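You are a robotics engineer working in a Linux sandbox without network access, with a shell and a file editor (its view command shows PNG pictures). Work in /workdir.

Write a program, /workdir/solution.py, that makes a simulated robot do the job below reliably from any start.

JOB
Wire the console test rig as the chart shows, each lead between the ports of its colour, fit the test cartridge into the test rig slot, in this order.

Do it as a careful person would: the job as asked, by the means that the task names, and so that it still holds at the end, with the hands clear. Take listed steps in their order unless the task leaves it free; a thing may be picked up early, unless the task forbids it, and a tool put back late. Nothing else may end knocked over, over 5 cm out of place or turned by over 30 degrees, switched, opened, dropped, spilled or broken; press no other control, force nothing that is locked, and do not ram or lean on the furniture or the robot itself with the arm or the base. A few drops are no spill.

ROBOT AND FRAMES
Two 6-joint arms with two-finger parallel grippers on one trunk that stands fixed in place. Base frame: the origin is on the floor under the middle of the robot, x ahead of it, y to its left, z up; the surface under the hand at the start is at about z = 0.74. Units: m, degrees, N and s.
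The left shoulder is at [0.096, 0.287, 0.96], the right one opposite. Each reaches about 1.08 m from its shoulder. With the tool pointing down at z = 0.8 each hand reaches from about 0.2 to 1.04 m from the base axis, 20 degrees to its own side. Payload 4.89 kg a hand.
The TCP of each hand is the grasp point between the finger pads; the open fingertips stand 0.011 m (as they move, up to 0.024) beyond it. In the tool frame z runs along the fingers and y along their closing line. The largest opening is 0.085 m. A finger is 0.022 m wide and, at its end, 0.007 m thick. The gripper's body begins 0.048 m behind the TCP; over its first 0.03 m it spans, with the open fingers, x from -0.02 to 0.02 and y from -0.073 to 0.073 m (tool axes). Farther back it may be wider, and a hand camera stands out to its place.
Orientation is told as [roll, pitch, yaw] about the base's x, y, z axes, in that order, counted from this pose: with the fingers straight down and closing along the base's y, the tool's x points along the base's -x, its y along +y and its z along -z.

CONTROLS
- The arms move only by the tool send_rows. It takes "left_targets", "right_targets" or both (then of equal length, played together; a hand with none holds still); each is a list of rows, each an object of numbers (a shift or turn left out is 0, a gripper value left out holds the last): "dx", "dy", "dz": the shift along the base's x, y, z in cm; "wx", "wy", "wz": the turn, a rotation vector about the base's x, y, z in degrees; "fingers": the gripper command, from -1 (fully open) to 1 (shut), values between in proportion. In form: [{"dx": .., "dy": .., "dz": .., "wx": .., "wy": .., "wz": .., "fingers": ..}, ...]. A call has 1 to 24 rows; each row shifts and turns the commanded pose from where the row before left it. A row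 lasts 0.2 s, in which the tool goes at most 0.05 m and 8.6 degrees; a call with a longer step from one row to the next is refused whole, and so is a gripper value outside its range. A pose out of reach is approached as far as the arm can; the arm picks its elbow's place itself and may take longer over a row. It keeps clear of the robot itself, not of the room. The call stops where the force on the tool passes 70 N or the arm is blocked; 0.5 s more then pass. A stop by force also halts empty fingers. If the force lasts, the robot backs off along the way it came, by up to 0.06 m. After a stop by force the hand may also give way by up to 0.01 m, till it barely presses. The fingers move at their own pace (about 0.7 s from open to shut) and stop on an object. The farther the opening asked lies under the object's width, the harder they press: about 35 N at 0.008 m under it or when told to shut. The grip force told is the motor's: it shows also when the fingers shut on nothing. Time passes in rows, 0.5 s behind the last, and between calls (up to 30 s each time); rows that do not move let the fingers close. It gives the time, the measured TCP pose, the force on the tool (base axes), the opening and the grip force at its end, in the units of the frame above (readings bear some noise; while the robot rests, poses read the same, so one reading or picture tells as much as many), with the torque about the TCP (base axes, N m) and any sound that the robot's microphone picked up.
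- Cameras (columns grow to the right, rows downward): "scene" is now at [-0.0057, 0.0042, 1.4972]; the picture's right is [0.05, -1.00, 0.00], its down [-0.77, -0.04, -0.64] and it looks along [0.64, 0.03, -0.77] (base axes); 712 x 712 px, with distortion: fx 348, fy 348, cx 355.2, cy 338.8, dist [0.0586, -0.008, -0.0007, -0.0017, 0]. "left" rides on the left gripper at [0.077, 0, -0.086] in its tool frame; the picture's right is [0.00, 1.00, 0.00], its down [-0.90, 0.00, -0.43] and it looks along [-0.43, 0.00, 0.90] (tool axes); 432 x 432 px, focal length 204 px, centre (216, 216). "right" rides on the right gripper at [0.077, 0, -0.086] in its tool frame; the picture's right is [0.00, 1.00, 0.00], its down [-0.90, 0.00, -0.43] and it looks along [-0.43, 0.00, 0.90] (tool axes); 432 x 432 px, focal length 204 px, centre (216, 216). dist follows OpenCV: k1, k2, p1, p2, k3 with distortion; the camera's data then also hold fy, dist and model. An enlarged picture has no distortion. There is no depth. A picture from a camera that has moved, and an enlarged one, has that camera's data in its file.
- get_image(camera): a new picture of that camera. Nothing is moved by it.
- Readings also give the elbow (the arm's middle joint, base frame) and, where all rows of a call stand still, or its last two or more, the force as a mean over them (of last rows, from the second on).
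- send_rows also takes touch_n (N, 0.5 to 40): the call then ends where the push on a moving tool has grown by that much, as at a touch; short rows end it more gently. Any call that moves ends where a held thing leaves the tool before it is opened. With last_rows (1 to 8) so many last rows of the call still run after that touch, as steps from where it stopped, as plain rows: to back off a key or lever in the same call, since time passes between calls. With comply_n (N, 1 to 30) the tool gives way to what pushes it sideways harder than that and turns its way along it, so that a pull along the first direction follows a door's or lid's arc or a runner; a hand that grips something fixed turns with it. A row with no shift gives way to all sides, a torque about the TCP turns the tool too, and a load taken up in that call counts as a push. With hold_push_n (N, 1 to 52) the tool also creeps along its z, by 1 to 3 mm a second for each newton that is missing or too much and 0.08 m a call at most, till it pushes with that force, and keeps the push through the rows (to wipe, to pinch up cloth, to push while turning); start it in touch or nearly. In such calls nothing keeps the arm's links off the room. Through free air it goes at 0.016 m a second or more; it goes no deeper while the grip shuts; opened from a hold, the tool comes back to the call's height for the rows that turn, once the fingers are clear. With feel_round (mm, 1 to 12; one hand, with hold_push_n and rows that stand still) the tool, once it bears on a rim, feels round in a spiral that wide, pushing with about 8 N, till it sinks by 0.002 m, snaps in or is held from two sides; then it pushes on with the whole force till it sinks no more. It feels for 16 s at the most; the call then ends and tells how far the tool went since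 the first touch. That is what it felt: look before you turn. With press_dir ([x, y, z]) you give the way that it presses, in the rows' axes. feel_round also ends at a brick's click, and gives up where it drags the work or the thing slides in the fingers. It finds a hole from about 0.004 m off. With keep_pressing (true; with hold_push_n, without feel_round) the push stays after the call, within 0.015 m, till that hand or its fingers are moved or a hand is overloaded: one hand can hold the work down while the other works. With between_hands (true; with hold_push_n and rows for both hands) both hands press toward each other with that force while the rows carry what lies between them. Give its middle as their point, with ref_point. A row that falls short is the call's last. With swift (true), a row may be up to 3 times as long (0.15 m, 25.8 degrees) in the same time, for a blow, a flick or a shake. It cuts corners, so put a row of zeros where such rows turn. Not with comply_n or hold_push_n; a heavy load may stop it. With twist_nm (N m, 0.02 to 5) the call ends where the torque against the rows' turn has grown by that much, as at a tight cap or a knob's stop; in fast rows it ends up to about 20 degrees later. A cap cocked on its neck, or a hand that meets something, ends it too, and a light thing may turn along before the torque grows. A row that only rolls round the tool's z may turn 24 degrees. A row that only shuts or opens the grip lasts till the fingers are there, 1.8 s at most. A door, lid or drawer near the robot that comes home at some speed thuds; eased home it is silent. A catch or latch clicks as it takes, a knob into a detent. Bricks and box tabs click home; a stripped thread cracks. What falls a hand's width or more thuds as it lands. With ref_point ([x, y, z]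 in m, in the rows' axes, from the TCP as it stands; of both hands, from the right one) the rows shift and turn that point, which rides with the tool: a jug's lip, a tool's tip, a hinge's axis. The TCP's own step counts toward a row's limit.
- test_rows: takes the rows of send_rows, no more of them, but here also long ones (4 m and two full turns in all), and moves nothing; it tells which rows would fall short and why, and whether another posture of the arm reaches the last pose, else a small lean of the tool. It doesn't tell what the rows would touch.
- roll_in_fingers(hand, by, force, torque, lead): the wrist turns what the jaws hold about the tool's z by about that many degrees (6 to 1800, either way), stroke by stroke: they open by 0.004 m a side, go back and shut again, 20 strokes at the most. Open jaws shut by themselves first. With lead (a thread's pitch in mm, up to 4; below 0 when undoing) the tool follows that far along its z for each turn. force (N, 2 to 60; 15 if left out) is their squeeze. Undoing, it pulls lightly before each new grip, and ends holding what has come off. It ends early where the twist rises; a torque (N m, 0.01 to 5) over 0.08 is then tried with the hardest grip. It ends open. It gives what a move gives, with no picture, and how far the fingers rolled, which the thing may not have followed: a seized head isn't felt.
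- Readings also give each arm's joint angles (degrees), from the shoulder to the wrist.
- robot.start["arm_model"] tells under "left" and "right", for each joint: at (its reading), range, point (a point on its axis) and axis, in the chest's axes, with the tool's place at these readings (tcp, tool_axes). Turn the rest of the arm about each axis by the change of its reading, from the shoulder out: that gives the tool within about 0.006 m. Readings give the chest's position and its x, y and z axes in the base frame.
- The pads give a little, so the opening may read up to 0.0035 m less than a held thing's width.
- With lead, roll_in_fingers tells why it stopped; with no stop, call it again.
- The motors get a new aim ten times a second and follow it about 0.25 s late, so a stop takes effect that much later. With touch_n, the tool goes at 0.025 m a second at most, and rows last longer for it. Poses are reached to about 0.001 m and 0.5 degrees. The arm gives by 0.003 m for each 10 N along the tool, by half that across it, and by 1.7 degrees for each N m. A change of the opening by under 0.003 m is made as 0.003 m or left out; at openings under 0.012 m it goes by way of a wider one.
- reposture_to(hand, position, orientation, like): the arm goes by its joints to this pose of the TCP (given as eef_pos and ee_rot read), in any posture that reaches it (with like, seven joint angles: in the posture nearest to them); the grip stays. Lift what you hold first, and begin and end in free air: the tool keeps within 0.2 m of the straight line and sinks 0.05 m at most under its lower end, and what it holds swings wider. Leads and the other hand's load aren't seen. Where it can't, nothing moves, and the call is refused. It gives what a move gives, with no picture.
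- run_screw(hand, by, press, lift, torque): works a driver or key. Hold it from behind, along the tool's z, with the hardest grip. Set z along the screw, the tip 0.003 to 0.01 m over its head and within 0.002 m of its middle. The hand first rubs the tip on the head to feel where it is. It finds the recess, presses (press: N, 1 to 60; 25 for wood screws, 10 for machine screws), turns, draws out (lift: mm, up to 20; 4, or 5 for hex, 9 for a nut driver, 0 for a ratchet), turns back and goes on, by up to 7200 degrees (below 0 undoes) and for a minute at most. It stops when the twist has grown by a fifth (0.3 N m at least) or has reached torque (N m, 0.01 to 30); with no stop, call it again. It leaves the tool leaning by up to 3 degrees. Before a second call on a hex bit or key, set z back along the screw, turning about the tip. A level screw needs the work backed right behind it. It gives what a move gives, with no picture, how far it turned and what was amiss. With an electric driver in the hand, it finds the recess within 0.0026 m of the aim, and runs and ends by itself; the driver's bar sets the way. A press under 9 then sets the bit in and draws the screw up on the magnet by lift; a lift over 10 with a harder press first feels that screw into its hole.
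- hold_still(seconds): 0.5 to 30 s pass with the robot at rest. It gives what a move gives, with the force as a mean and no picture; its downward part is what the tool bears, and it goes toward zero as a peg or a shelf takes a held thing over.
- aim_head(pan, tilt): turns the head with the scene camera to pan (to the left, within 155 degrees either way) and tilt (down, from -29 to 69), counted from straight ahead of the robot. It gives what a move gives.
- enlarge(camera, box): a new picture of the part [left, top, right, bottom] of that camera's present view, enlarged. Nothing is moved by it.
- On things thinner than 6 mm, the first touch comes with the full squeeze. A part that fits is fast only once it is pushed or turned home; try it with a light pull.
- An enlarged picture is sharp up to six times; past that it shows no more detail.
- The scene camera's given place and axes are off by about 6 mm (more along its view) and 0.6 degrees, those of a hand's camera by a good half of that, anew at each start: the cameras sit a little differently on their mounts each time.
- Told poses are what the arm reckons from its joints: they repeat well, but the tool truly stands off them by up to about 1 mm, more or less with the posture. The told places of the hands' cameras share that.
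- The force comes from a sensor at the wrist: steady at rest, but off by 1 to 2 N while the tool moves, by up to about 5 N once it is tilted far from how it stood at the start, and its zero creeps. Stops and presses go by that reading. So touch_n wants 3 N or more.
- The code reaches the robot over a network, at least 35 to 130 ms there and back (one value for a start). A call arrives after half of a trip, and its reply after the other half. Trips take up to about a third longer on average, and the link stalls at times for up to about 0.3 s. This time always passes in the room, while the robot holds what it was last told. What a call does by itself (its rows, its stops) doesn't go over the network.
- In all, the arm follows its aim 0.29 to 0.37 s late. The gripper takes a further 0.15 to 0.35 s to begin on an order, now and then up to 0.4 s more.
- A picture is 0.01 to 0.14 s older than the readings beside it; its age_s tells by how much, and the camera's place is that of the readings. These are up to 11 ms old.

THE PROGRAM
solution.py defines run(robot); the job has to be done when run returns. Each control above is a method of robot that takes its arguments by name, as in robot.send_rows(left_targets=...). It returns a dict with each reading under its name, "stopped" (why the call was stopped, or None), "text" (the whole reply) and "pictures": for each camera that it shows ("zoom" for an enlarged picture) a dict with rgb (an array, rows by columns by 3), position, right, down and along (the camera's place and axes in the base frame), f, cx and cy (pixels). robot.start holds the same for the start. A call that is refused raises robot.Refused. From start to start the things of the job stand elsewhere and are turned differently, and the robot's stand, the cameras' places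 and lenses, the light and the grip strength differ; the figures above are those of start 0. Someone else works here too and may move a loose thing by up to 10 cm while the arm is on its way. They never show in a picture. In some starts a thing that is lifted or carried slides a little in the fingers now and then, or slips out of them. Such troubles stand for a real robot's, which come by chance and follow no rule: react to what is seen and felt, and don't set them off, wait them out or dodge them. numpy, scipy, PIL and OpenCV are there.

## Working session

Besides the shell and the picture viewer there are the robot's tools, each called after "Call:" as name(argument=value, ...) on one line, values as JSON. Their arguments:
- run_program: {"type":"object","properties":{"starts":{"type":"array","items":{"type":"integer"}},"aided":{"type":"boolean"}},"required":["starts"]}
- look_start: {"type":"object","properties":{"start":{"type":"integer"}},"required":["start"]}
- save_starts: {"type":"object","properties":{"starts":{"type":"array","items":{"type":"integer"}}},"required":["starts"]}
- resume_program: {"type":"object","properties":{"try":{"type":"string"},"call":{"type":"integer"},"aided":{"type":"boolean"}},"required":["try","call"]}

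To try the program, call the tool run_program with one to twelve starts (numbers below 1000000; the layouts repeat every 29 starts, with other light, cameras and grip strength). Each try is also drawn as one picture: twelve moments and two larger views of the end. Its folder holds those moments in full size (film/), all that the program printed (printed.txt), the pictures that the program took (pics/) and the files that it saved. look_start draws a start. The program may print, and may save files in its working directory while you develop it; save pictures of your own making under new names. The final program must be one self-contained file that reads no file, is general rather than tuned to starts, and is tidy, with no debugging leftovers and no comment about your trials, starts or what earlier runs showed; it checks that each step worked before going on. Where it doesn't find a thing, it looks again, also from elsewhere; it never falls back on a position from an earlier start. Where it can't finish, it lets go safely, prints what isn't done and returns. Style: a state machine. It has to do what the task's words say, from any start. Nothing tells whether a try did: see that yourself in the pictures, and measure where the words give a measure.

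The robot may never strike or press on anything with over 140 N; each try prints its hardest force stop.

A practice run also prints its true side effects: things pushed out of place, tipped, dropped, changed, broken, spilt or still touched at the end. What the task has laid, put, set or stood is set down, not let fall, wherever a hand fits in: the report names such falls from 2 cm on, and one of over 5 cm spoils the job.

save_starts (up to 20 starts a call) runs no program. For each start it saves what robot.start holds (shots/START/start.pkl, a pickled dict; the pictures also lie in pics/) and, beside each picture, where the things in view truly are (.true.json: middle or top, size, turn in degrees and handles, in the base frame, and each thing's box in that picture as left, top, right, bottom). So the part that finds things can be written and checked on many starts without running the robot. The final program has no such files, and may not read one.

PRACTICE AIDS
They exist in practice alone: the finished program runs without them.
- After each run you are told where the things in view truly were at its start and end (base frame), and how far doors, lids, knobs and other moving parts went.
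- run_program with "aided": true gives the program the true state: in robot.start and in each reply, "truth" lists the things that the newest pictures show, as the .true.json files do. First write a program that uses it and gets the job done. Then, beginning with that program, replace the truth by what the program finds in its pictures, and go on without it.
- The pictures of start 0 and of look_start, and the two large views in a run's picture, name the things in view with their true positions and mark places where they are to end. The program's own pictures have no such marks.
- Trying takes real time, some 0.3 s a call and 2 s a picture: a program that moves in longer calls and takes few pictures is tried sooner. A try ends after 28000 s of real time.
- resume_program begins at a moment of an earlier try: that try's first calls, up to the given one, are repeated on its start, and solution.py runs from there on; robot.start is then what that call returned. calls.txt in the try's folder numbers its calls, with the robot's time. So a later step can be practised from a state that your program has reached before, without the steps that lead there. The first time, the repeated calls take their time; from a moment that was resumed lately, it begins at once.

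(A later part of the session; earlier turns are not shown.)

```bash
cd /workdir && cat dev/p6_job.py
```

```text
# ------------------------------------------------------------------ the job

LANE_X = -0.080            # leads are carried and laid along this strip in front of the rig
HANG_Z = 1.100             # a lead that is held this high hangs clear of the bench
OVERHANG = 0.080           # it hangs down this far behind the front of a plug that is held level
HOVER_Z = 0.815            # a plug that is held this high passes over the seated ones
LANDING = 0.235            # a laid lead's free plug ends about this far from the seated one
PLUG_GRIP = (0.009, 0.0145)        # the opening reads between these on a plug
MOST_PIVOT = 9.0           # a plug that seems to have turned farther in the fingers is misread
MAX_TURNS = 14             # how often the work on one lead, or on the cartridge, may be taken up
FREE_SPOT = point(0.040, 0.520, BENCH_Z)       # beside the rig, and clear once the leads are wired


@dataclass
class Lead:
    """What is known of one lead."""
    colour: str
    seated: list = field(default_factory=list)     # the ports (their y) in which its plugs sit
    layings: list = field(default_factory=list)    # the ways (first port and trail) in which it was laid
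    reached: list = field(default_factory=list)    # the places at which a hand has gone for its plugs
    place: np.ndarray = None                       # roughly where a loose plug of it lies
    turns: int = 0                                 # how often the work on it was taken up
    hindrance: float = 0.0                         # how much other leads were seen to be in its way
    cord_grips: int = 0                            # how often it was to be taken by its cord

    @property
    def least_pitch(self):
        """The gripper has to lean back farther from the taller units: the monitor and the supply."""
        return {"blue": 15.0, "black": 8.0}.get(self.colour, 5.0)

    @property
    def free_ports(self):
        return [y for y in PORTS[self.colour] if y not in self.seated]

    def tries_at(self, plug):
        """How often a hand has gone for a plug where it now lies."""
        return sum(np.linalg.norm(plug.front - place) < 0.01 for place in self.reached)


class Job:
    """The state machine. Each state is a method that does one step and returns the next state."""

    def __init__(self, robot):
        self.robot = robot
        self.hands = Hand(robot, "left"), Hand(robot, "right")
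        self.leads = [Lead(colour) for colour in ("blue", "red", "white", "yellow", "black")]
        self.scene_frame = Frame()
        self.hand = None           # the hand at work; the other one is parked
        self.lead = None           # the lead at work
        self.plug = None           # its plug that is to be taken
        self.footing = None        # where the fingers can stand to take it
        self.hold = None           # how it sits in the fingers
        self.port = None           # the y of the port that it goes to
        self.trail = 1             # the side of that port (1: left) on which the rest of the lead lies
        self.pushes = 0            # how often it has been pushed in vain
        self.hidden = set()        # the ports that could not be seen with a plug in hand
        self.redone = []           # the ports whose plugs looked loose, once for each try to put them in anew
        self.doubts = []           # the colours of the leads with a plug that looks loose even so
        self.cartridge_place = np.mean(STORED_CARTRIDGE, axis=0)
        self.cartridge = None      # its pose as last seen
        self.grasp = None          # how it sits in the fingers
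        self.cartridge_turns = 0
        self.surveys = 0
        self.trouble = None

    def run(self):
        state = self.survey
        while state:
            LOG('state', state.__name__, self)
            try:
                state = state()
            except self.robot.Refused as refusal:
                state = None if state == self.give_up else self.fail(f"a call was refused ({refusal})")

    def fail(self, trouble):
        self.trouble = trouble
        return self.give_up

    def use(self, hand):
        """Make a hand the one at work (or none), with the other one out of the way."""
        if self.hand and self.hand is not hand:
            self.hand.park()
        self.hand = hand

    def hand_for(self, *poses):
        """A hand that reaches the poses, if possible the one at work, else the nearer one."""
        able = [hand for hand in self.hands if all(map(hand.reaches, poses))]
        if self.hand in able:
            return self.hand
        return min(able or self.hands, key=lambda hand: hand.bearing(poses[0])[1])

    # ---- finding the rig

    def scene_view(self, place, size):
        """An enlarged view of the head's camera round a place. Both hands should be parked."""
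        whole = View(self.robot.get_image(camera="scene")["pictures"]["scene"], self.scene_frame)
        middle = np.clip(whole.project(place), size / 2, len(whole.rgb) - size / 2)
        box = [float(v) for v in np.r_[middle - size / 2, middle + size / 2]]
        return View(self.robot.enlarge(camera="scene", box=box)["pictures"]["zoom"], self.scene_frame)

    def survey(self):
        """Find the rig roughly with the head's camera."""
        self.surveys += 1
        if self.surveys > 4:
            return self.fail("the rig was not found")
        for hand in self.hands:
            hand.park()
        self.hand, self.scene_frame = None, Frame()
        for attempt, (pan, x, size) in enumerate(((0, 0.68, 320), (0, 0.68, 240), (15, 0.6, 400), (-15, 0.8, 400))):
            if attempt:
                self.robot.aim_head(pan=pan, tilt=48)
            frame = find_rig(self.scene_view(point(x, x * np.tan(np.radians(pan)), PORT_Z), size))
            if frame:
                self.scene_frame = frame
                return self.calibrate
        return self.survey

    def calibrate(self):
        """With each hand, measure the rig's place and the camera's mount from views of the ports."""
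        for hand in self.hands:
            self.use(hand)
            hand.set_frame(self.scene_frame)
            sightings = self.sight_ports() if self.sight_rig() else []
            if len(sightings) < 6:
                return self.survey
            frame, mount, misses = adjust(hand.frame, sightings)
            LOG('calib', hand.name, frame, mount, misses)
            if np.median(misses) > 0.0008:
                return self.survey
            hand.set_frame(frame)
            hand.mount = mount
            hand.grip(WIDE_OPENING)
        self.spot_leads()
        return self.choose_lead

    def sight_rig(self):
        """Find the rig roughly with the hand's camera. False if it was not found."""
        hand, middle = self.hand, port_at(0.015)
        for distance, pitch in ((0.26, 25), (0.32, 20), (0.24, 35)):
            hand.travel(hand.viewpoint(middle, distance, 0.0, pitch), opening=MAX_OPENING)
            frame = find_rig(hand.look(middle, 300))
            if frame:
                hand.set_frame(hand.frame.then(frame))
                return True
        return False

    def sight_ports(self):
        """Sightings (picture, port y, pixel) of the ports from several sides."""
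        hand, sightings = self.hand, []
        for y, yaw, pitch in ((0.0, 0, 45), (0.1, -35, 30), (0.1, 35, 30), (-0.05, 0, 20)):
            middle = port_at(y * hand.side + 0.02)
            hand.move(hand.viewpoint(middle, 0.22, yaw * hand.side, pitch).shifted(-0.02 * X))
            view = hand.look(middle, 240)
            found = [(port, find_port(view, port)) for ports in PORTS.values() for port in ports]
            sightings += [(view.picture, port, pixel) for port, pixel in found if pixel is not None]
        return sightings

    def spot_leads(self):
        """Note roughly where the leads' loose plugs lie, with the head's camera."""
        self.use(None)
        places = [point(0.08, y, BENCH_Z) for y in (0.5, 0.0, -0.5)]
        plans = [Plan(self.scene_view(place, 220), place, half=360) for place in places]
        for lead in self.leads:
            plugs = [plug for plan in plans for plug in plan.plugs(lead.colour, 0.6)] if lead.free_ports else []
            if plugs:
                lead.place = max(plugs, key=lambda plug: plug.score).front
            LOG('spot', lead.colour, lead.place)

    # ---- taking a plug

    def choose_lead(self):
        """Take up the first lead that is not yet wired."""
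        self.lead = next((lead for lead in self.leads if lead.free_ports), None)
        if not self.lead:
            return self.check_wiring
        self.lead.turns += 1
        if self.lead.turns > MAX_TURNS:
            return self.fail(f"the {self.lead.colour} lead could not be plugged in")
        return self.find_plug

    def search_places(self):
        """Places at which to look for the lead's loose plugs, the likeliest first."""
        if self.lead.place is not None:
            yield self.lead.place
        self.spot_leads()
        if self.lead.place is not None:
            yield self.lead.place
        if not self.lead.seated:
            for side in (1, -1):
                for x, y in ((0.22, 0.50), (0.02, 0.56), (-0.18, 0.54), (LANE_X, 0.30), (LANE_X, 0.08)):
                    yield point(x, y * side, LYING_Z)

    def look_down(self, place):
        """A plan of the bench round a place, from a hand's camera."""
        middle = open_place(place)
        self.use(self.hand_for(Pose(middle + 0.15 * Z), *self.port_poses()))
        self.hand.travel(self.hand.overview(middle, 0.23 if self.lead.seated else 0.28), opening=WIDE_OPENING)
        return Plan(self.hand.look(middle + 0.02 * X, 230), middle)

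    def search_plans(self):
        """Plans of each likely place in turn, and of where the lead's cord runs from there."""
        for place in self.search_places():
            plan = self.look_down(place - (0.02 if self.lead.seated else 0.085) * X)
            yield plan
            farther = plan.way_on(self.lead.colour)
            if farther is not None:
                yield self.look_down(farther)

    def find_plug(self):
        """Look down on the lead till a loose plug is found, and choose the one to take."""
        lead = self.lead
        for plan in self.search_plans():
            plugs = [plug for plug in plan.plugs(lead.colour) if plug.score > SURE]
            LOG('found', plugs, plan)
            if plugs:
                break
        else:
            return self.lay_anew()
        lead.place = plugs[0].front
        plugs = [plug for plug in plugs if self.hold_for(plug)]
        self.plug = max(plugs, key=lambda plug: self.ease(plug, plan), default=None)
        self.footing = self.plug and plan.footing(self.plug, lead.colour)
        if not lead.seated and self.let_go_first(plan):
            return self.choose_lead
        was_moved = len(lead.layings) > 2 if lead.seated else lead.cord_grips > 0
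        is_last_resort = was_moved or lead.turns > MAX_TURNS / 2
        is_promising = self.plug and lead.tries_at(self.plug) < 2 and (self.footing or is_last_resort)
        return self.sight_plug if is_promising else self.lay_anew()

    def lay_anew(self):
        """No plug can be taken where it lies: move the lead by its seated plug, or else by its cord."""
        if not self.lead.seated:
            return self.take_cord
        self.port = self.lead.seated[0]
        return self.unplug

    def port_poses(self):
        """Poses that the hand needs to put the lead's second plug in; none for the first."""
        if not self.lead.seated:
            return []
        y = self.lead.free_ports[0]
        return [Hold.usual(15.0).pose(port_at(y)), Pose(point(LANE_X, y, HOVER_Z), 80.0, 10.0)]

    def let_go_first(self, plan):
        """Put the lead behind a less hindered loose lead that is in its way. False if there is none."""
        lead, on_top = self.lead, plan.lead_across(self.lead.colour)
        hindrance = bool(on_top) + (10 * self.footing[0] if self.footing else 2)
        lead.hindrance = max(lead.hindrance, hindrance)
        near = np.linalg.norm(plan.places - lead.place, axis=-1) < 0.04
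        for other in self.leads:
            in_the_way = other.colour == on_top or (not self.footing and plan.pieces(other.colour)[near].sum() > 100)
            if in_the_way and not other.seated and other.hindrance < hindrance:
                self.leads.remove(other)
                self.leads.insert(self.leads.index(lead), other)
                return True
        return False

    def hold_for(self, plug, least_pitch=None):
        """The most upright hold with which the hand can take a plug, or None."""
        if least_pitch is None:
            least_pitch = self.lead.least_pitch + max(plug.pitch, 0.0)
        for pitch in np.arange(least_pitch, 41.0, 5.0):
            pose = self.grasp_pose(plug, Hold.usual(pitch))
            if all(self.hand.reaches(pose.shifted(z * Z)) for z in (0.0, 0.05)) and pose.clearance() > 0.003:
                return Hold.usual(pitch)
        return None

    def grasp_pose(self, plug, hold):
        return self.hand.within_wrist_range(hold.pose(point(*plug.front[:2], LYING_Z), plug.yaw))

    def ease(self, plug, plan):
        """Untried plugs with room beside them are the easiest to take, then those nearer the rig's middle."""
        back, opening = plan.footing(plug, self.lead.colour) or (0.06, 0.0)
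        return ((opening - back) / 2 - 0.03 * self.lead.tries_at(plug)
                - 0.0003 * self.hold_for(plug).level - 0.01 * abs(plug.front[1]))

    def sight_plug(self):
        """Stand the hand over the plug and measure it from close by."""
        hand, colour = self.hand, self.lead.colour
        self.lead.reached.append(self.plug.front)
        hand.travel(self.grasp_pose(self.plug, self.hold_for(self.plug)).shifted(0.05 * Z))
        view = hand.look(self.plug.at(-0.012), 110)
        flat, _, _ = fit_plug(self.plug, colour, view, (0.003, 0.002, 4.0))
        fits = fit_ends(flat, colour, view, resting=True), flat
        plug = next((fit for fit in fits if is_borne_out(fit, colour, view) and self.hold_for(fit)), None)
        LOG('close', self.plug, plug or flat, plug is not None, plug is not flat, view)
        self.plug = plug
        return self.take_plug if plug else self.choose_lead

    def take_plug(self):
        """Stand the fingers on the bench beside the plug and grip it.

        Where something lies too near, they come down farther back and slide forward.
        """
        hand, plug = self.hand, self.plug
        pose = self.grasp_pose(plug, self.hold_for(plug))
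        back, opening = self.footing or (0.0, NARROW_OPENING)
        if pose.shifted(-back * turn(plug.yaw)[:, 0]).clearance() < 0.003:
            back, opening = 0.0, NARROW_OPENING
        landing = pose.shifted(-back * turn(plug.yaw)[:, 0])
        hand.touch_down(landing, opening)
        if back:
            gliding_z = max(hand.actual.position[2], pose.position[2]) + 0.0005
< truncated lines 305-418 >
...idth > 0.001 else self.put_down

    def spread_lead(self):
        """Lift the lead by its cord and lay it out beside the rig, held aslant so that its plugs land apart."""
        hand = self.hand
        beside, yaw = (BOARD[1][1] + 0.065) * hand.side, 70.0 * hand.side
        y = self.lift_lead()
        LOG('cord', hand.width)
        carrying = [Pose(point(x, beside, HANG_Z), yaw) for x in (LANE_X, 0.04)]
        laying = [Pose(point(x, beside, z), yaw)
                  for x, z in ((0.04, 0.95), (-0.04, 0.85), (-0.11, BENCH_Z + FINGERTIP + 0.012))]
        hand.move(self.hanging(LANE_X, y), *carrying, smoothing=5)
        hand.move(*laying, speed=0.1, smoothing=3)
        LOG('cord', hand.width)
        self.put_down()
        self.lead.place = point(0.04, beside, LYING_Z)
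        return self.choose_lead

    def recover(self):
        """The plug has left the fingers: look for it where it fell."""
        if not self.lead.seated:
            self.lead.place = point(*self.hand.pose.position[:2], LYING_Z) - 0.04 * X
        self.hand.move(self.hand.pose.at_least(TRAVEL_Z), opening=WIDE_OPENING)
        self.hold = None
        return self.choose_lead

    # ---- putting a plug in

    def check_hold(self):
        """Point the plug along the lane, where the bench is behind it, and see how it sits."""
        hand, colour = self.hand, self.lead.colour
        place = point(LANE_X, self.port + 0.03 * self.trail, HOVER_Z)
        pitch = np.clip(self.hold.level - 15.0, 10.0, 25.0)
        hand.move(pose_with(self.hold.front, place, -80.0 * self.trail, pitch), speed=0.12)
        if not self.holds_plug():
            return self.recover
        guess = self.hold.plug(hand.actual)
        view = hand.look(guess.at(-0.015), 80)
        fits = fit_ends(guess, colour, view), fit_plug(guess, colour, view, (0.003, 0.001, 1.0))[0]
        likely = [fit for fit in fits if abs(fit.pitch - guess.pitch) < MOST_PIVOT]
        plug = next((fit for fit in likely if is_borne_out(fit, colour, view, least_sides=0.0)), None)
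        LOG('inhand', guess, plug or guess, plug is not None, plug is fits[0], view, self)
        if plug:
            self.hold = Hold.of(plug, hand.actual)
        elif self.lead.turns < MAX_TURNS / 2:
            return self.put_down
        stands_out = self.hold.pose(port_at(self.port)).clearance() > 0.001
        return self.sight_port if stands_out else self.put_down

    def sight_port(self):
        """See the port from close by, for the rig may have shifted. If cords hide it, go by the slot."""
        hand, port = self.hand, port_at(self.port)
        for side, higher in ((1, 0.0), (-1, 0.0), (1, 0.07)):
            beside = point(-0.045, self.port + 0.06 * side * self.trail, HOVER_Z + higher)
            hand.move(pose_with(self.hold.front, beside, 0.0, 20.0), speed=0.12)
            view = hand.look(port, 90)
            pixel = find_port(view, self.port)
            LOG('port', None if pixel is None else view.at_height(pixel, PORT_Z) - port)
            if pixel is not None:
                hand.set_frame(hand.frame.then(Frame(view.at_height(pixel, PORT_Z) - port)))
                return self.push_plug
        if self.port in self.hidden:
            return self.push_plug
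        self.hidden.add(self.port)
        self.put_down()
        return self.choose_lead if self.sight_slot() else self.survey

    def push_plug(self):
        """Push the plug home: straight at first, and after a miss by feel. Then try it with a light pull."""
        hand = self.hand
        port, pin = port_at(self.port), PIN_LENGTH[self.lead.colour]
        nose_up = (1.0, 4.0, 8.0)[self.pushes]
        tip = self.hold.front + pin * tool_axes(0.0, self.hold.level)[0]

        def tip_at(x):
            return pose_with(tip, port + x * X, 0.0, self.hold.level + nose_up)

        before = tip_at(-0.012)
        hand.move(before.shifted((HOVER_Z - PORT_Z) * Z), before, speed=0.08)
        hand.settle()
        hand.move(tip_at(-0.003), speed=0.03)
        if not self.holds_plug():
            return self.recover
        hand.sounds = ""
        if self.pushes:
            hand.feel_in(X, 24)
        else:
            hand.move(tip_at(pin + 0.012), speed=0.008, touch_n=22)
        LOG('pushed', hand.sounds, self.hold.plug(hand.actual).front - port, hand.read('force'), self)
        if hand.is_fast(-X):
            self.lead.seated.append(self.port)
            return self.leave_plug
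        hand.shift(-(pin + 0.012) * X, speed=0.03)
        hand.shift((HOVER_Z - PORT_Z) * Z, speed=0.08)
        self.pushes += 1
        return self.check_hold if self.pushes < 3 else self.put_down

    def leave_plug(self):
        """Let go of a seated plug and draw the fingers clear."""
        self.hand.grip(WIDE_OPENING)
        self.hand.shift(0.05 * Z - 0.01 * X, speed=0.08)
        self.hold = None
        return self.choose_lead

    def unplug(self):
        """Draw the plug out of its port, to put it in anew."""
        lead = self.lead
        self.hold, self.pushes = Hold.usual(lead.least_pitch), 0
        pose = self.hold.pose(port_at(self.port))
        self.use(self.hand_for(pose))
        hand = self.hand
        hand.travel(pose.shifted(0.03 * Z), opening=WIDE_OPENING)
        hand.move(pose, touch_n=5)
        hand.grip(0.0)
        is_hindered = hand.actual.position[2] > pose.position[2] + 0.005 or hand.width > PLUG_GRIP[1]
        LOG('unplug', hand.actual.position - pose.position, hand.width)
        if is_hindered:
            return self.leave_plug
        lead.seated.remove(self.port)
        if not self.holds_plug():
            return self.recover
        hand.shift(-(PIN_LENGTH[lead.colour] + 0.02) * X, speed=0.02)
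        return self.raise_plug if lead.seated else self.lay_lead

    def check_wiring(self):
        """Look down on the plugs, and put in anew any that stands out farther than its neighbours."""
        self.doubts = []
        for middle in sorted((0.25, 0.10, -0.07, -0.23), key=lambda y: -y * self.hand.side):
            place = port_at(middle) - 0.03 * X
            self.use(self.hand_for(Pose(port_at(middle) + 0.18 * Z)))
            self.hand.travel(self.hand.viewpoint(place, 0.26))
            view = self.hand.look(place, 140)
            plugs = [(lead, y, gap_at_port(y, lead.colour, view))
                     for lead in self.leads for y in lead.seated if abs(y - middle) < 0.07]
            least = np.clip(min(gap for _, _, gap in plugs), 0.0, 0.005)
            LOG('wiring', view, middle, [gap for _, _, gap in plugs])
            for lead, y in ((lead, y) for lead, y, gap in plugs if gap > least + 0.004):
                if self.redone.count(y) < 2:
                    self.lead, self.port, lead.place = lead, y, point(LANE_X, y, LYING_Z)
                    self.redone.append(y)
                    return self.unplug
                self.doubts.append(lead.colour)
        return self.find_cartridge

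    # ---- the cartridge

    def sight_slot(self):
        """Measure the rig's place anew by the slot, seen from above. False if that was not found."""
        hand = self.hand
        for distance in (0.22, 0.28):
            hand.travel(hand.viewpoint(SLOT, distance))
            frame = find_slot(hand.look(SLOT, 130))
            LOG('slot', frame and (frame.to_base(SLOT) - SLOT, frame.yaw))
            if frame:
                hand.set_frame(hand.frame.then(frame))
                return True
        return False

    def cartridge_places(self):
        """Places at which to look for the cartridge, the likeliest first."""
        yield self.cartridge_place
        self.use(None)
        view = self.scene_view(point(0.0, 0.25, PORT_Z), 300)
        pixels = cartridge_pixels(view)
        if pixels is not None:
            yield view.at_height(pixels.mean(axis=0), PORT_Z)
        for x, y in ((0.08, 0.50), (0.12, 0.28), (0.12, 0.05), (-0.10, 0.10), (-0.10, 0.40)):
            yield point(x, y, PORT_Z)

    def find_cartridge(self):
        """Measure the slot, then look down on likely places till the cartridge is seen."""
        self.cartridge_turns += 1
        if self.cartridge_turns > MAX_TURNS:
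            return self.fail("the cartridge could not be fitted")
        hand = self.hands[0]
        self.use(hand)
        self.sight_slot()
        for place in self.cartridge_places():
            self.use(hand)
            hand.travel(hand.overview(place, 0.28), opening=MAX_OPENING)
            view = hand.look(place, 260)
            pixels = cartridge_pixels(view)
            if pixels is not None:
                self.cartridge_place = view.at_height(pixels.mean(axis=0), 0.81)
                return self.sight_cartridge
        return self.find_cartridge if self.cartridge_turns < 3 else self.fail("the cartridge was not found")

    def sight_cartridge(self):
        """Look at the cartridge from above and from its sides, till its pose and its label are seen."""
        hand, place = self.hand, self.cartridge_place
        views, self.cartridge = [], None
        for yaw, pitch in ((0, 0), (90, 35), (0, 35), (-90, 35), (-150, 30), (150, 30)):
            pose = hand.viewpoint(place, 0.22, yaw, pitch)
            if not hand.reaches(pose) or pose.clearance(WIRED_RIG, MAX_OPENING) < 0.02:
                continue
            hand.travel(pose)
            view = hand.look(place, 170)
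            if cartridge_pixels(view) is not None:
                views.append(view)
                self.cartridge = fit_cartridge(views) if len(views) > 1 else None
            if self.cartridge:
                place = self.cartridge.middle
                if self.cartridge.label_seen:
                    break
        self.cartridge_place = place
        LOG('cartridge', self.cartridge)
        return self.take_cartridge if self.cartridge else self.find_cartridge

    def standing_pose(self, grasp):
        """A pose in which the hand can stand the cartridge on the free spot, or None."""
        for yaw in (0, -45, 45, -90, 90, -135, 135):
            pose = grasp.standing(FREE_SPOT, yaw)
            poses = pose, pose.backed_off(0.05), pose.at_least(TRAVEL_Z)
            if all(map(self.hand.reaches, poses)) and pose.clearance(WIRED_RIG, grasp.opening) > 0.006:
                return pose
        return None

    def take_cartridge(self):
        """Grip the cartridge by its top if it stands upright; else so that it can be turned."""
        hand = self.hand
        grasp = next(filter(self.standing_pose, grasps(self.cartridge, hand)), None)
        LOG('grasp', grasp)
        if not grasp:
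            return self.fail("the fingers can't get at the cartridge")
        hand.travel(grasp.pose.backed_off(0.05), opening=grasp.opening)
        if not self.cartridge.shows_in(hand.look(self.cartridge.middle, 200)):
            return self.find_cartridge
        hand.settle()
        if not hand.move(grasp.pose, touch_n=4):
            hand.move(hand.pose.backed_off(0.002))
        hand.grip(0.0)
        self.grasp = grasp
        short = (grasp.pose.position - hand.actual.position) @ grasp.pose.axes[:, 2]
        LOG('taken', hand.width, short)
        if not self.holds_cartridge() or short > 0.008:
            return self.release_cartridge(self.find_cartridge)
        grasp.foot = (grasp.pose.carries(grasp.foot) - hand.actual.position) @ hand.actual.axes * (1, 0, 1)
        return self.stand_cartridge if grasp.slot_yaw is None else self.push_cartridge

    def holds_cartridge(self):
        return abs(self.hand.width - self.grasp.width) < 0.004

    def release_cartridge(self, next_state):
        """Open the fingers and draw them clear, then go on with the given state."""
        hand = self.hand
        hand.grip(self.grasp.opening)
        hand.move(hand.pose.backed_off(0.05), speed=0.06)
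        self.cartridge_place = hand.pose.carries(0.09 * Z)
        self.cartridge_place[2] = PORT_Z
        self.grasp = None
        return next_state

    def stand_cartridge(self):
        """Stand the cartridge on the bench beside the rig, to take it anew from there."""
        hand, pose = self.hand, self.standing_pose(self.grasp)
        hand.travel(pose.shifted(0.025 * Z), speed=0.1)
        if self.holds_cartridge():
            hand.move(pose.shifted(-0.008 * Z), speed=0.01, touch_n=4)
        return self.release_cartridge(self.find_cartridge)

    def push_cartridge(self):
        """Carry the cartridge to the slot and push it home: straight at first, and after a miss by feel."""
        hand, grasp = self.hand, self.grasp
        over = hand.within_wrist_range(grasp.standing(SLOT + 0.02 * Z, grasp.slot_yaw))
        lifted = hand.pose.shifted(0.02 * Z).at_least(over.position[2])
        hand.move(lifted, Pose(lifted.position, over.yaw), over, speed=0.1)
        if not self.holds_cartridge():
            return self.release_cartridge(self.find_cartridge)
        hand.settle()
        hand.move(over)
        hand.sounds = ""
        hand.move(over.shifted(-(0.02 + SLOT_DEPTH + 0.009) * Z), speed=0.01, touch_n=24)
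        LOG('cpush', hand.sounds, hand.actual.carries(grasp.foot) - SLOT, hand.read('force'))
        if "snap" not in hand.sounds and self.holds_cartridge():
            hand.move(hand.actual.shifted(0.003 * Z), speed=0.02)
            hand.feel_in(-Z, 26)
            LOG('cfeel', hand.sounds, hand.actual.carries(grasp.foot) - SLOT, hand.read('force'))
        if hand.is_fast(Z):
            return self.release_cartridge(self.check_cartridge)
        hand.move(over, speed=0.03)
        return self.stand_cartridge if self.holds_cartridge() else self.release_cartridge(self.find_cartridge)

    def check_cartridge(self):
        """See from the front that the cartridge stands in the slot and shows its label."""
        fitted = Cartridge(SLOT + (CARTRIDGE_SIZE[2] / 2 - SLOT_DEPTH) * Z, np.eye(3))
        for pitch in (35, 50):
            self.hand.travel(self.hand.viewpoint(fitted.middle, 0.24, 0.0, pitch), opening=MAX_OPENING)
            contrast = fitted.label_contrast(self.hand.look(fitted.middle, 130))
            LOG('label', contrast)
            if contrast > 0.35:
                return self.finish
        return self.find_cartridge

    # ---- the end

    def finish(self):
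        self.use(None)
        print("Done: the rig is wired and the cartridge is fitted.")
        for colour in self.doubts:
            print(f"Not confirmed: a plug of the {colour} lead still looks loose.")

    def give_up(self):
        """Let go safely, clear the hands away and tell what is left."""
        if self.hold:
            self.put_down()
        if self.grasp:
            self.stand_cartridge()
        self.use(None)
        left = [f"the {lead.colour} lead" for lead in self.leads if lead.free_ports] + ["the cartridge"]
        print(f"Stopped, as {self.trouble}. Not done: {', '.join(left)}.")


def run(robot):
    Job(robot).run()
```

```bash
cd /workdir && sed -n 300,425p dev/p6_job.py
```

```text
            back, opening = 0.0, NARROW_OPENING
        landing = pose.shifted(-back * turn(plug.yaw)[:, 0])
        hand.touch_down(landing, opening)
        if back:
            gliding_z = max(hand.actual.position[2], pose.position[2]) + 0.0005
            hand.move(landing.at_least(gliding_z))
            hand.grip(NARROW_OPENING + 0.001)
            hand.move(pose.at_least(gliding_z), speed=0.015, touch_n=10)
        hand.grip(0.0)
        self.hold = Hold.of(plug, hand.actual)
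        self.hold.front[1] = 0.0
        self.pushes = 0
        LOG('gripped', plug, (back, opening), hand.actual.position - pose.position, hand.width, self.hold)
        if not self.holds_plug():
            return self.put_down
        return self.raise_plug if self.lead.seated else self.lay_lead

    def raise_plug(self):
        """Lift the second plug of a lead over the seated ones."""
        self.port = self.lead.free_ports[0]
        self.trail = np.sign(self.lead.seated[0] - self.port)
        self.hand.shift((HOVER_Z + 0.015 - self.hold.plug(self.hand.pose).front[2]) * Z, speed=0.12)
        return self.check_hold

    def holds_plug(self):
        return PLUG_GRIP[0] < self.hand.width < PLUG_GRIP[1]

    def put_down(self):
        """Set down on the bench whatever the fingers hold, and let go."""
        hand = self.hand
        if hand.width > 0.002:
            pose = hand.pose
            if pose.position[2] > BOARD_Z + FINGERTIP:
                y = self.lead.seated[0] - 0.2 * self.trail if self.lead.seated else pose.position[1]
                pose = self.hold.pose(point(LANE_X, y, LYING_Z), -60 * self.trail)
                hand.move(pose.at_least(hand.pose.position[2]), pose.shifted(0.02 * Z), speed=0.12)
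                hand.move(pose.shifted(0.005 * Z), pose.shifted(-0.003 * Z), speed=0.012, touch_n=4)
            self.lead.place = pose.position
        hand.grip(WIDE_OPENING)
        hand.shift(0.06 * Z, speed=0.1)
        self.hold = None
        return self.choose_lead

    # ---- laying a lead

    def choose_port(self):
        """Choose the first plug's port, and the side on which the free plug lands clear of wired leads."""
        wired = [PORTS[lead.colour] for lead in self.leads if not lead.free_ports]

        def cost(choice):
            port, trail = choice
            landing = port + trail * LANDING
            room = min([max(landing - left, right - landing) for left, right in wired] + [0.045])
            has_to_cross = (sum(PORTS[self.lead.colour]) - 2 * port) * trail < 0
            reached = (self.hand.reaches(self.hold.pose(port_at(port)))
                       and self.hand.reaches(Pose(point(LANE_X, port + 0.05 * trail, HOVER_Z), -80.0 * trail, 10.0))
                       and self.hand.reaches(self.hanging(LANE_X, landing)))
            LOG('choice', choice, room, reached)
            return (-max(room, 0.0) + 0.01 * has_to_cross - 0.005 * trail + (not reached)
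                    + 0.006 * self.lead.layings.count(choice))

        self.port, self.trail = min(product(self.lead.free_ports, (1, -1)), key=cost)
        self.lead.layings.append((self.port, self.trail))

    def hanging(self, x, y, z=HANG_Z):
        """A pose in which the held plug is at y and z, and the rest of its lead hangs down at x."""
        for nose_up in np.arange(0.0, 60.0 - self.hold.level, 5.0):
            pose = self.hold.pose(point(x + OVERHANG * np.cos(np.radians(nose_up)) ** 2, y, z), 0.0, nose_up)
            if self.hand.reaches(pose):
                break
        return pose

    def lift_lead(self):
        """Lift the held lead clear of the bench, and of the board if it lies beside that. Gives its y."""
        hand = self.hand
        x, y, _ = self.hold.plug(hand.pose).at(-0.1)
        if x > BOARD[0][0] - 0.1 and abs(y) > BOARD[1][1] - 0.1:
            y = np.sign(y) * max(abs(y), BOARD[1][1] + 0.06)
        hand.move(hand.pose.shifted(0.05 * Z), self.hanging(x, y), speed=0.16, smoothing=5)
        return y

    def lay_lead(self):
        """Lift the lead clear, carry it round the board and draw its free end along the lane."""
        hand = self.hand
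        self.choose_port()
        y = self.lift_lead()
        lane = LANE_X - (0.025, 0.045, 0.01)[(len(self.lead.layings) - 1) % 3]
        laying = [self.hanging(lane, self.port + self.trail * beside, z)
                  for beside, z in ((0.31, HANG_Z), (0.30, 1.02), (0.21, 0.98), (0.12, 0.91))]
        if self.holds_plug():
            hand.move(self.hanging(lane, y), laying[0], smoothing=5)
        if not self.holds_plug():
            return self.recover
        self.lead.place = point(LANE_X - 0.02, self.port + LANDING * self.trail, LYING_Z)
        LOG('hang', self)
        hand.move(*laying[1:], speed=0.1, smoothing=3)
        return self.check_hold

    def take_cord(self):
        """Look for a free stretch of the loose lead's cord, and grip that."""
        lead = self.lead
        lead.cord_grips += 1
        if lead.cord_grips > 3:
            return self.fail(f"no {lead.colour} plug could be found and taken")
        for plan in self.search_plans():
            holds = [(stretch, self.hold_for(stretch, 0.0)) for stretch in plan.stretches(lead.colour)]
            holds = [(stretch, hold) for stretch, hold in holds if hold]
            LOG('stretches', len(holds))
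            if holds:
                break
        else:
            return self.choose_lead
        stretch, self.hold = min(holds, key=lambda pair: pair[1].level)
        hand, pose = self.hand, self.grasp_pose(stretch, self.hold)
        hand.travel(pose.shifted(0.05 * Z))
        hand.touch_down(pose, WIDE_OPENING)
        hand.grip(0.0)
        LOG('cord', pose, hand.width, hand.actual.position - pose.position)
        return self.spread_lead if hand.width > 0.001 else self.put_down

    def spread_lead(self):
        """Lift the lead by its cord and lay it out beside the rig, held aslant so that its plugs land apart."""
        hand = self.hand
        beside, yaw = (BOARD[1][1] + 0.065) * hand.side, 70.0 * hand.side
        y = self.lift_lead()
        LOG('cord', hand.width)
```

```bash
cd /workdir && cat dev/p4_plug.py
```

```text
# ------------------------------------------------------------------ finding plugs

SURE = 0.75                # the score from which a match is taken for a plug


@dataclass
class Plug:
    """A plug's pose: the middle of its body's front face and the way its pin points."""
    front: np.ndarray
    yaw: float
    pitch: float = 0.0
    score: float = 0.0     # how well it matched when it was found

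    @property
    def axis(self):
        return turn(self.yaw, self.pitch)[:, 0]

    def at(self, ahead):
        """The place on the axis that lies so far ahead of the front face."""
        return self.front + np.multiply.outer(ahead, self.axis)

    def moved(self, ahead=0.0, left=0.0, yaw=0.0, pitch=0.0):
        """The plug shifted along its own axes and turned about the place where it is gripped."""
        middle = self.at(-GRIP_BEHIND) + turn(self.yaw, self.pitch) @ (ahead, left, 0.0)
        yaw, pitch = self.yaw + yaw, self.pitch + pitch
        return Plug(middle + GRIP_BEHIND * turn(yaw, pitch)[:, 0], yaw, pitch, self.score)

    def resting(self):
        """The plug raised or lowered so that it rests on the bench."""
        behind, radius = np.array(PLUG_PROFILE)
        lowest = (self.at(-behind)[:, 2] - radius * np.cos(np.radians(self.pitch))).min()
        return Plug(self.front + (BENCH_Z - lowest) * Z, self.yaw, self.pitch, self.score)

    def outline(self, eye):
        """Places on the body's outline as seen from the eye, and the way out at each.

        The first RIM_POINTS of them lie on the rim of the front face.
        """
        axis, sight = self.axis, unit(self.front - eye)
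        side = unit(np.cross(axis, sight))
        ahead, radial = np.cross(sight, side), np.cross(side, axis)
        slant = radial @ ahead
        angle = np.arccos(np.linspace(-0.8, 0.8, RIM_POINTS))[:, None]
        rim = self.front + PLUG_RADIUS * (np.cos(angle) * side + np.sin(angle) * radial * np.sign(slant))
        rim_out = np.cos(angle) * abs(slant) * side + np.sin(angle) * ahead
        behind = np.linspace(0.001, PLUG_LENGTH - 0.001, 24)
        across = np.outer(np.interp(behind, *PLUG_PROFILE), side)
        return (np.vstack([rim, self.at(-behind) + across, self.at(-behind) - across]),
                np.vstack([rim_out / np.linalg.norm(rim_out, axis=1, keepdims=True), [side] * 24, [-side] * 24]))


def find_edges(view, colour, places, outward, reach):
    """Where the colour ends within `reach` of an outline.

    Gives which outline points have such an edge, and for these its pixel and the way
    out in metres per pixel.
    """
    offsets = np.linspace(-reach, reach, 25)
    profiles = view.sample(view.colours[colour], places[:, None] + offsets[:, None] * outward[:, None])
    found = (profiles[:, :3].mean(axis=1) > 0.6) & (profiles[:, -3:].mean(axis=1) < 0.35)
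    edges = places + outward * reach * (2 * profiles.mean(axis=1, keepdims=True) - 1)
    pixels = view.project(edges)
    steps = (view.project(edges + 0.001 * outward) - pixels) / 0.001
    return found, pixels[found], (steps / (steps ** 2).sum(axis=1, keepdims=True))[found]


def fit_plug(guess, colour, view, leeway, reaches=(0.003, 0.002, 0.0015)):
    """Fit a plug's outline to a view; `leeway` (ahead, left, yaw) bounds softly how far it may move.

    Gives the plug and the shares of its rim and of its sides that the view bears out.
    """
    pixel_size = np.linalg.norm(guess.front - view.position) / view.f      # colours bleed by about a pixel
    scale = np.r_[leeway, pixel_size]
    values = np.zeros(len(scale))

    def placed(values):
        ahead, left, yaw, bleed = values * scale
        plug = guess.moved(ahead, left, yaw)
        places, outward = plug.outline(view.position)
        return plug, places + bleed * outward, outward

    def misses(values, found, pixels, ways):
        return ((pixels - view.project(placed(values)[1][found])) * ways).sum(axis=1)

    def errors(values, *edges):
        edge_errors = misses(values, *edges) / 0.0004
        return np.r_[edge_errors / (1 + edge_errors ** 2) ** 0.25, values]

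    for reach in reaches:
        edges = find_edges(view, colour, *placed(values)[1:], reach)
        values = least_squares(errors, values, args=edges, max_nfev=8).x
    borne_out = edges[0].copy()
    borne_out[borne_out] = abs(misses(values, *edges)) < 0.0008
    return placed(values)[0], borne_out[:RIM_POINTS].mean(), borne_out[RIM_POINTS:].mean()


def half_widths(plug, colour, view, ahead, most):
    """Half the width that the colour has in a view, across places on a plug's axis."""
    left, step = np.linspace(-most, most, 51, retstep=True)
    image = view.colours["grey" if colour in ("white", "black") else colour]
    return view.sample(image, plug.at(ahead)[:, None] + np.outer(left, turn(plug.yaw)[:, 1])).sum(axis=1) * step / 2


def fit_ends(guess, colour, view, resting=False):
    """Shift a plug along its axis and pitch it, so that its body ends where a view shows it to.

    The view is from above and behind, where the length that shows depends much on the pitch.
    """
    marked = np.array([0.0025, 0.004])         # half widths that mark the tail and the front
    ahead = np.arange(-0.055, 0.022, 0.0002)
    middle = np.searchsorted(ahead, -PLUG_LENGTH / 2)
    excess = half_widths(guess, colour, view, ahead, 0.005) - np.where(ahead < ahead[middle], *marked)
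    totals = np.cumsum(np.clip(excess, -0.0004, 0.0004))
    ends = view.project(guess.at(ahead[[totals[:middle].argmin(), middle + totals[middle:].argmax()]]))
    heights = np.sqrt(np.array([0.003, PLUG_RADIUS]) ** 2 - marked ** 2)
    marks = np.array([(-BODY_LENGTH[colour], 0.0, -heights[0]), (0.0, 0.0, heights[1])])

    def placed(values):
        plug = guess.moved(ahead=values[0] / 1000, pitch=values[1])
        return plug.resting() if resting else plug

    def misses(values):
        plug = placed(values)
        return (view.project(plug.front + marks @ turn(plug.yaw, plug.pitch).T) - ends).ravel()

    return placed(least_squares(misses, np.zeros(2), bounds=((-25, -30), (25, 20))).x)


def is_borne_out(plug, colour, view, least_sides=0.4):
    """Whether a view shows a plug's rim and sides where they should be."""
    _, rim, sides = fit_plug(plug, colour, view, (0.0005, 0.001, 3.0), (0.0015,))
    return rim >= 0.2 and sides >= least_sides


def gap_at_port(y, colour, view):
    """How far a port's plug stands out, told by its tapering tail in a view from above. Infinite if it's gone.

    The misses are capped, so that a cord that lies across the plug counts little.
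    """
    behind, gaps = np.arange(0.016, 0.050, 0.0005), np.arange(-0.005, 0.015, 0.0005)
    radii = half_widths(Plug(port_at(y), 0.0), colour, view, -behind, 0.008)
    profiles = np.interp(behind - gaps[:, None], *PLUG_PROFILE, right=CORD_RADIUS)
    bleeds = np.linspace(-0.0002, 0.0007, 4)[:, None, None]
    misses = np.minimum(abs(radii - profiles - bleeds), 0.0008).mean(axis=-1).min(axis=0)
    best = (misses + 0.006 * abs(gaps)).argmin()
    is_there = misses[best] < 0.0006 and np.mean(radii[behind < PLUG_LENGTH] > 0.0028) > 0.3
    return gaps[best] if is_there else np.inf


class Plan:
    """A view of the bench round a place, redrawn from above with one cell to the millimetre."""

    def __init__(self, view, place, half=200):
        steps = np.arange(-half, half + 1) * 0.001
        self.view = view
        self.places = point(place[0], place[1], LYING_Z) + steps[:, None, None] * X + steps[None, :, None] * Y
        self.seen = view.sample((~view.covered_by(RIG)).astype(np.float32), self.places) > 0.99
        self.colours = {name: view.sample(image, self.places) * self.seen
                        for name, image in view.colours.items()}
        other = (self.colours["bench"] < 0.5).astype(np.uint8)
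        wide = cv2.morphologyEx(other, cv2.MORPH_OPEN, disc(31))
        self.clutter = (cv2.morphologyEx(other, cv2.MORPH_OPEN, disc(3)) > wide) & self.seen

    def likeness(self, colour, cells, yaw):
        """How well a plug matches that has the middle of its thick part at each cell."""
        ahead, left = np.mgrid[-42:24:2, -10:11:2].reshape(2, -1) * 0.001
        beyond = abs(left) - np.interp(-ahead, *PLUG_PROFILE)
        alongside = (ahead < 0) & (ahead > -PLUG_LENGTH)
        tip = PIN_LENGTH[colour]
        parts = ((colour, 1.0, alongside & (beyond < -0.0005)),
                 (colour, -0.6, alongside & (beyond > 0.0015) & (beyond < 0.005)),
                 (colour, -0.4, (ahead > 0.003) & (ahead < 0.007) & (abs(left) > 0.003) & (beyond < 0.001)),
                 (colour, -0.2, (ahead > tip + 0.003) & (beyond < -0.001)),
                 ("yellow", 0.2, (ahead > 0.003) & (ahead < tip) & (left == 0)))
        offsets = np.column_stack([ahead + 0.01, left]) @ turn(yaw)[:2, :2].T * 1000
        score = 0.0
        for name, weight, part in parts:
            at = np.clip(cells[:, None] + offsets[part].round().astype(int), 0, len(self.places) - 1)
            score += weight * self.colours[name][at[..., 0], at[..., 1]].mean(axis=1)
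        return score

    def plugs(self, colour, least_likeness=0.75):
        """The plugs of a colour that lie on the bench, the clearest first."""
        cells = np.argwhere(cv2.erode(self.pieces(colour), disc(7)))
        if not len(cells):
            return []
        yaws = np.arange(-180.0, 180.0, 6.0)
        scores = np.array([self.likeness(colour, cells, yaw) for yaw in yaws])
        plugs = []
        while scores.max() > least_likeness and len(plugs) < 3:
            best_yaw, best_cell = np.unravel_index(scores.argmax(), scores.shape)
            guess = Plug(self.places[tuple(cells[best_cell])], yaws[best_yaw], 0.0, scores.max()).moved(ahead=0.01)
            plug, rim, sides = fit_plug(guess, colour, self.view, (0.003, 0.002, 6.0))
            LOG('cand', colour, scores.max(), rim, sides, plug)
            plug.score = (guess.score + sides + min(2 * rim, 1.0)) / 3
            plugs.append(plug)
            ahead, left, _ = ((self.places[tuple(cells.T)] - guess.front) @ turn(guess.yaw)).T
            scores[:, (abs(ahead + 0.012) < 0.025) & (abs(left) < 0.008)] = 0
        return sorted(plugs, key=lambda plug: -plug.score)

    def pieces(self, colour):
        """The cells of a colour's lead, without the fringes of other things."""
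        mask = ((self.colours[colour] > 0.5) & self.clutter).astype(np.uint8)
        return cv2.morphologyEx(mask, cv2.MORPH_OPEN, disc(3))

    def cord(self, colour):
        """The cells of a colour's lead, without its plugs."""
        pieces = self.pieces(colour)
        return pieces > cv2.dilate(cv2.erode(pieces, disc(9)), disc(17))

    def stretches(self, colour):
        """Straight bits of a lead's cord with room for the fingers, each given as a plug that is gripped there."""
        cord = self.places[self.cord(colour) & (cv2.blur(self.colours["bench"], (41, 41)) > 0.65)]
        for place in cord[::25]:
            near = cord[np.linalg.norm(cord - place, axis=1) < 0.011]
            middle = near.mean(axis=0)
            _, spread, ways = np.linalg.svd((near - middle) / np.sqrt(len(near)), full_matrices=False)
            if len(near) > 50 and spread[0] > 0.0055 and spread[1] < 0.002:
                for x, y, _ in (ways[0], -ways[0]):
                    stretch = Plug(middle, np.degrees(np.arctan2(y, x))).moved(ahead=GRIP_BEHIND)
                    if self.footing(stretch, colour) == (0.0, WIDE_OPENING):
                        yield stretch

    def way_on(self, colour):
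        """Where a lead's cord runs out of the view, or None."""
        cord = self.places[tuple(largest_patch(self.pieces(colour)).T[::-1])]
        distances = np.linalg.norm(cord - self.places.mean(axis=(0, 1)), axis=1)
        return cord[distances.argmax()] if len(cord) > 150 and distances.max() > 0.1 else None

    def lead_across(self, colour):
        """The colour of a lead whose cord lies across this one and cuts it in two, or None."""
        count, labels, stats, _ = cv2.connectedComponentsWithStats(self.pieces(colour))
        near_pieces = np.zeros(labels.shape, np.uint8)
        for piece in range(1, count):
            if stats[piece, cv2.CC_STAT_AREA] > 100:
                near_pieces += cv2.dilate((labels == piece).astype(np.uint8), disc(15))
        amounts = {other: self.cord(other)[near_pieces > 1].sum() for other in PORTS if other != colour}
        other = max(amounts, key=amounts.get)
        return other if amounts[other] > 8 else None

    def footing(self, plug, colour):
        """Where the fingers can stand on the bare bench, astride a plug or its cord and no other lead.

        Gives how far that is behind the place of the grip and their opening, or None.
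        """
        ahead, left, _ = ((self.places[self.clutter] - plug.at(-GRIP_BEHIND)) @ turn(plug.yaw)).T
        foreign = sum(self.pieces(other) for other in PORTS if other != colour)[self.clutter] > 0
        for back in np.arange(0.0, 0.06, 0.008):
            radius = np.interp(GRIP_BEHIND + back - FINGER_WIDTH / 2, *PLUG_PROFILE)
            for opening in (WIDE_OPENING, 0.020, NARROW_OPENING, 0.013):
                inner = np.where(foreign, radius + 0.001, opening / 2 - 0.001)
                in_the_way = ((abs(left) > inner) & (abs(left) < opening / 2 + FINGER_THICKNESS + 0.001)
                              & (abs(ahead + back) < FINGER_WIDTH / 2 + 0.001))
                if opening > 2 * radius + 0.004 and in_the_way.sum() < 5:
                    return back, opening
        return None
```

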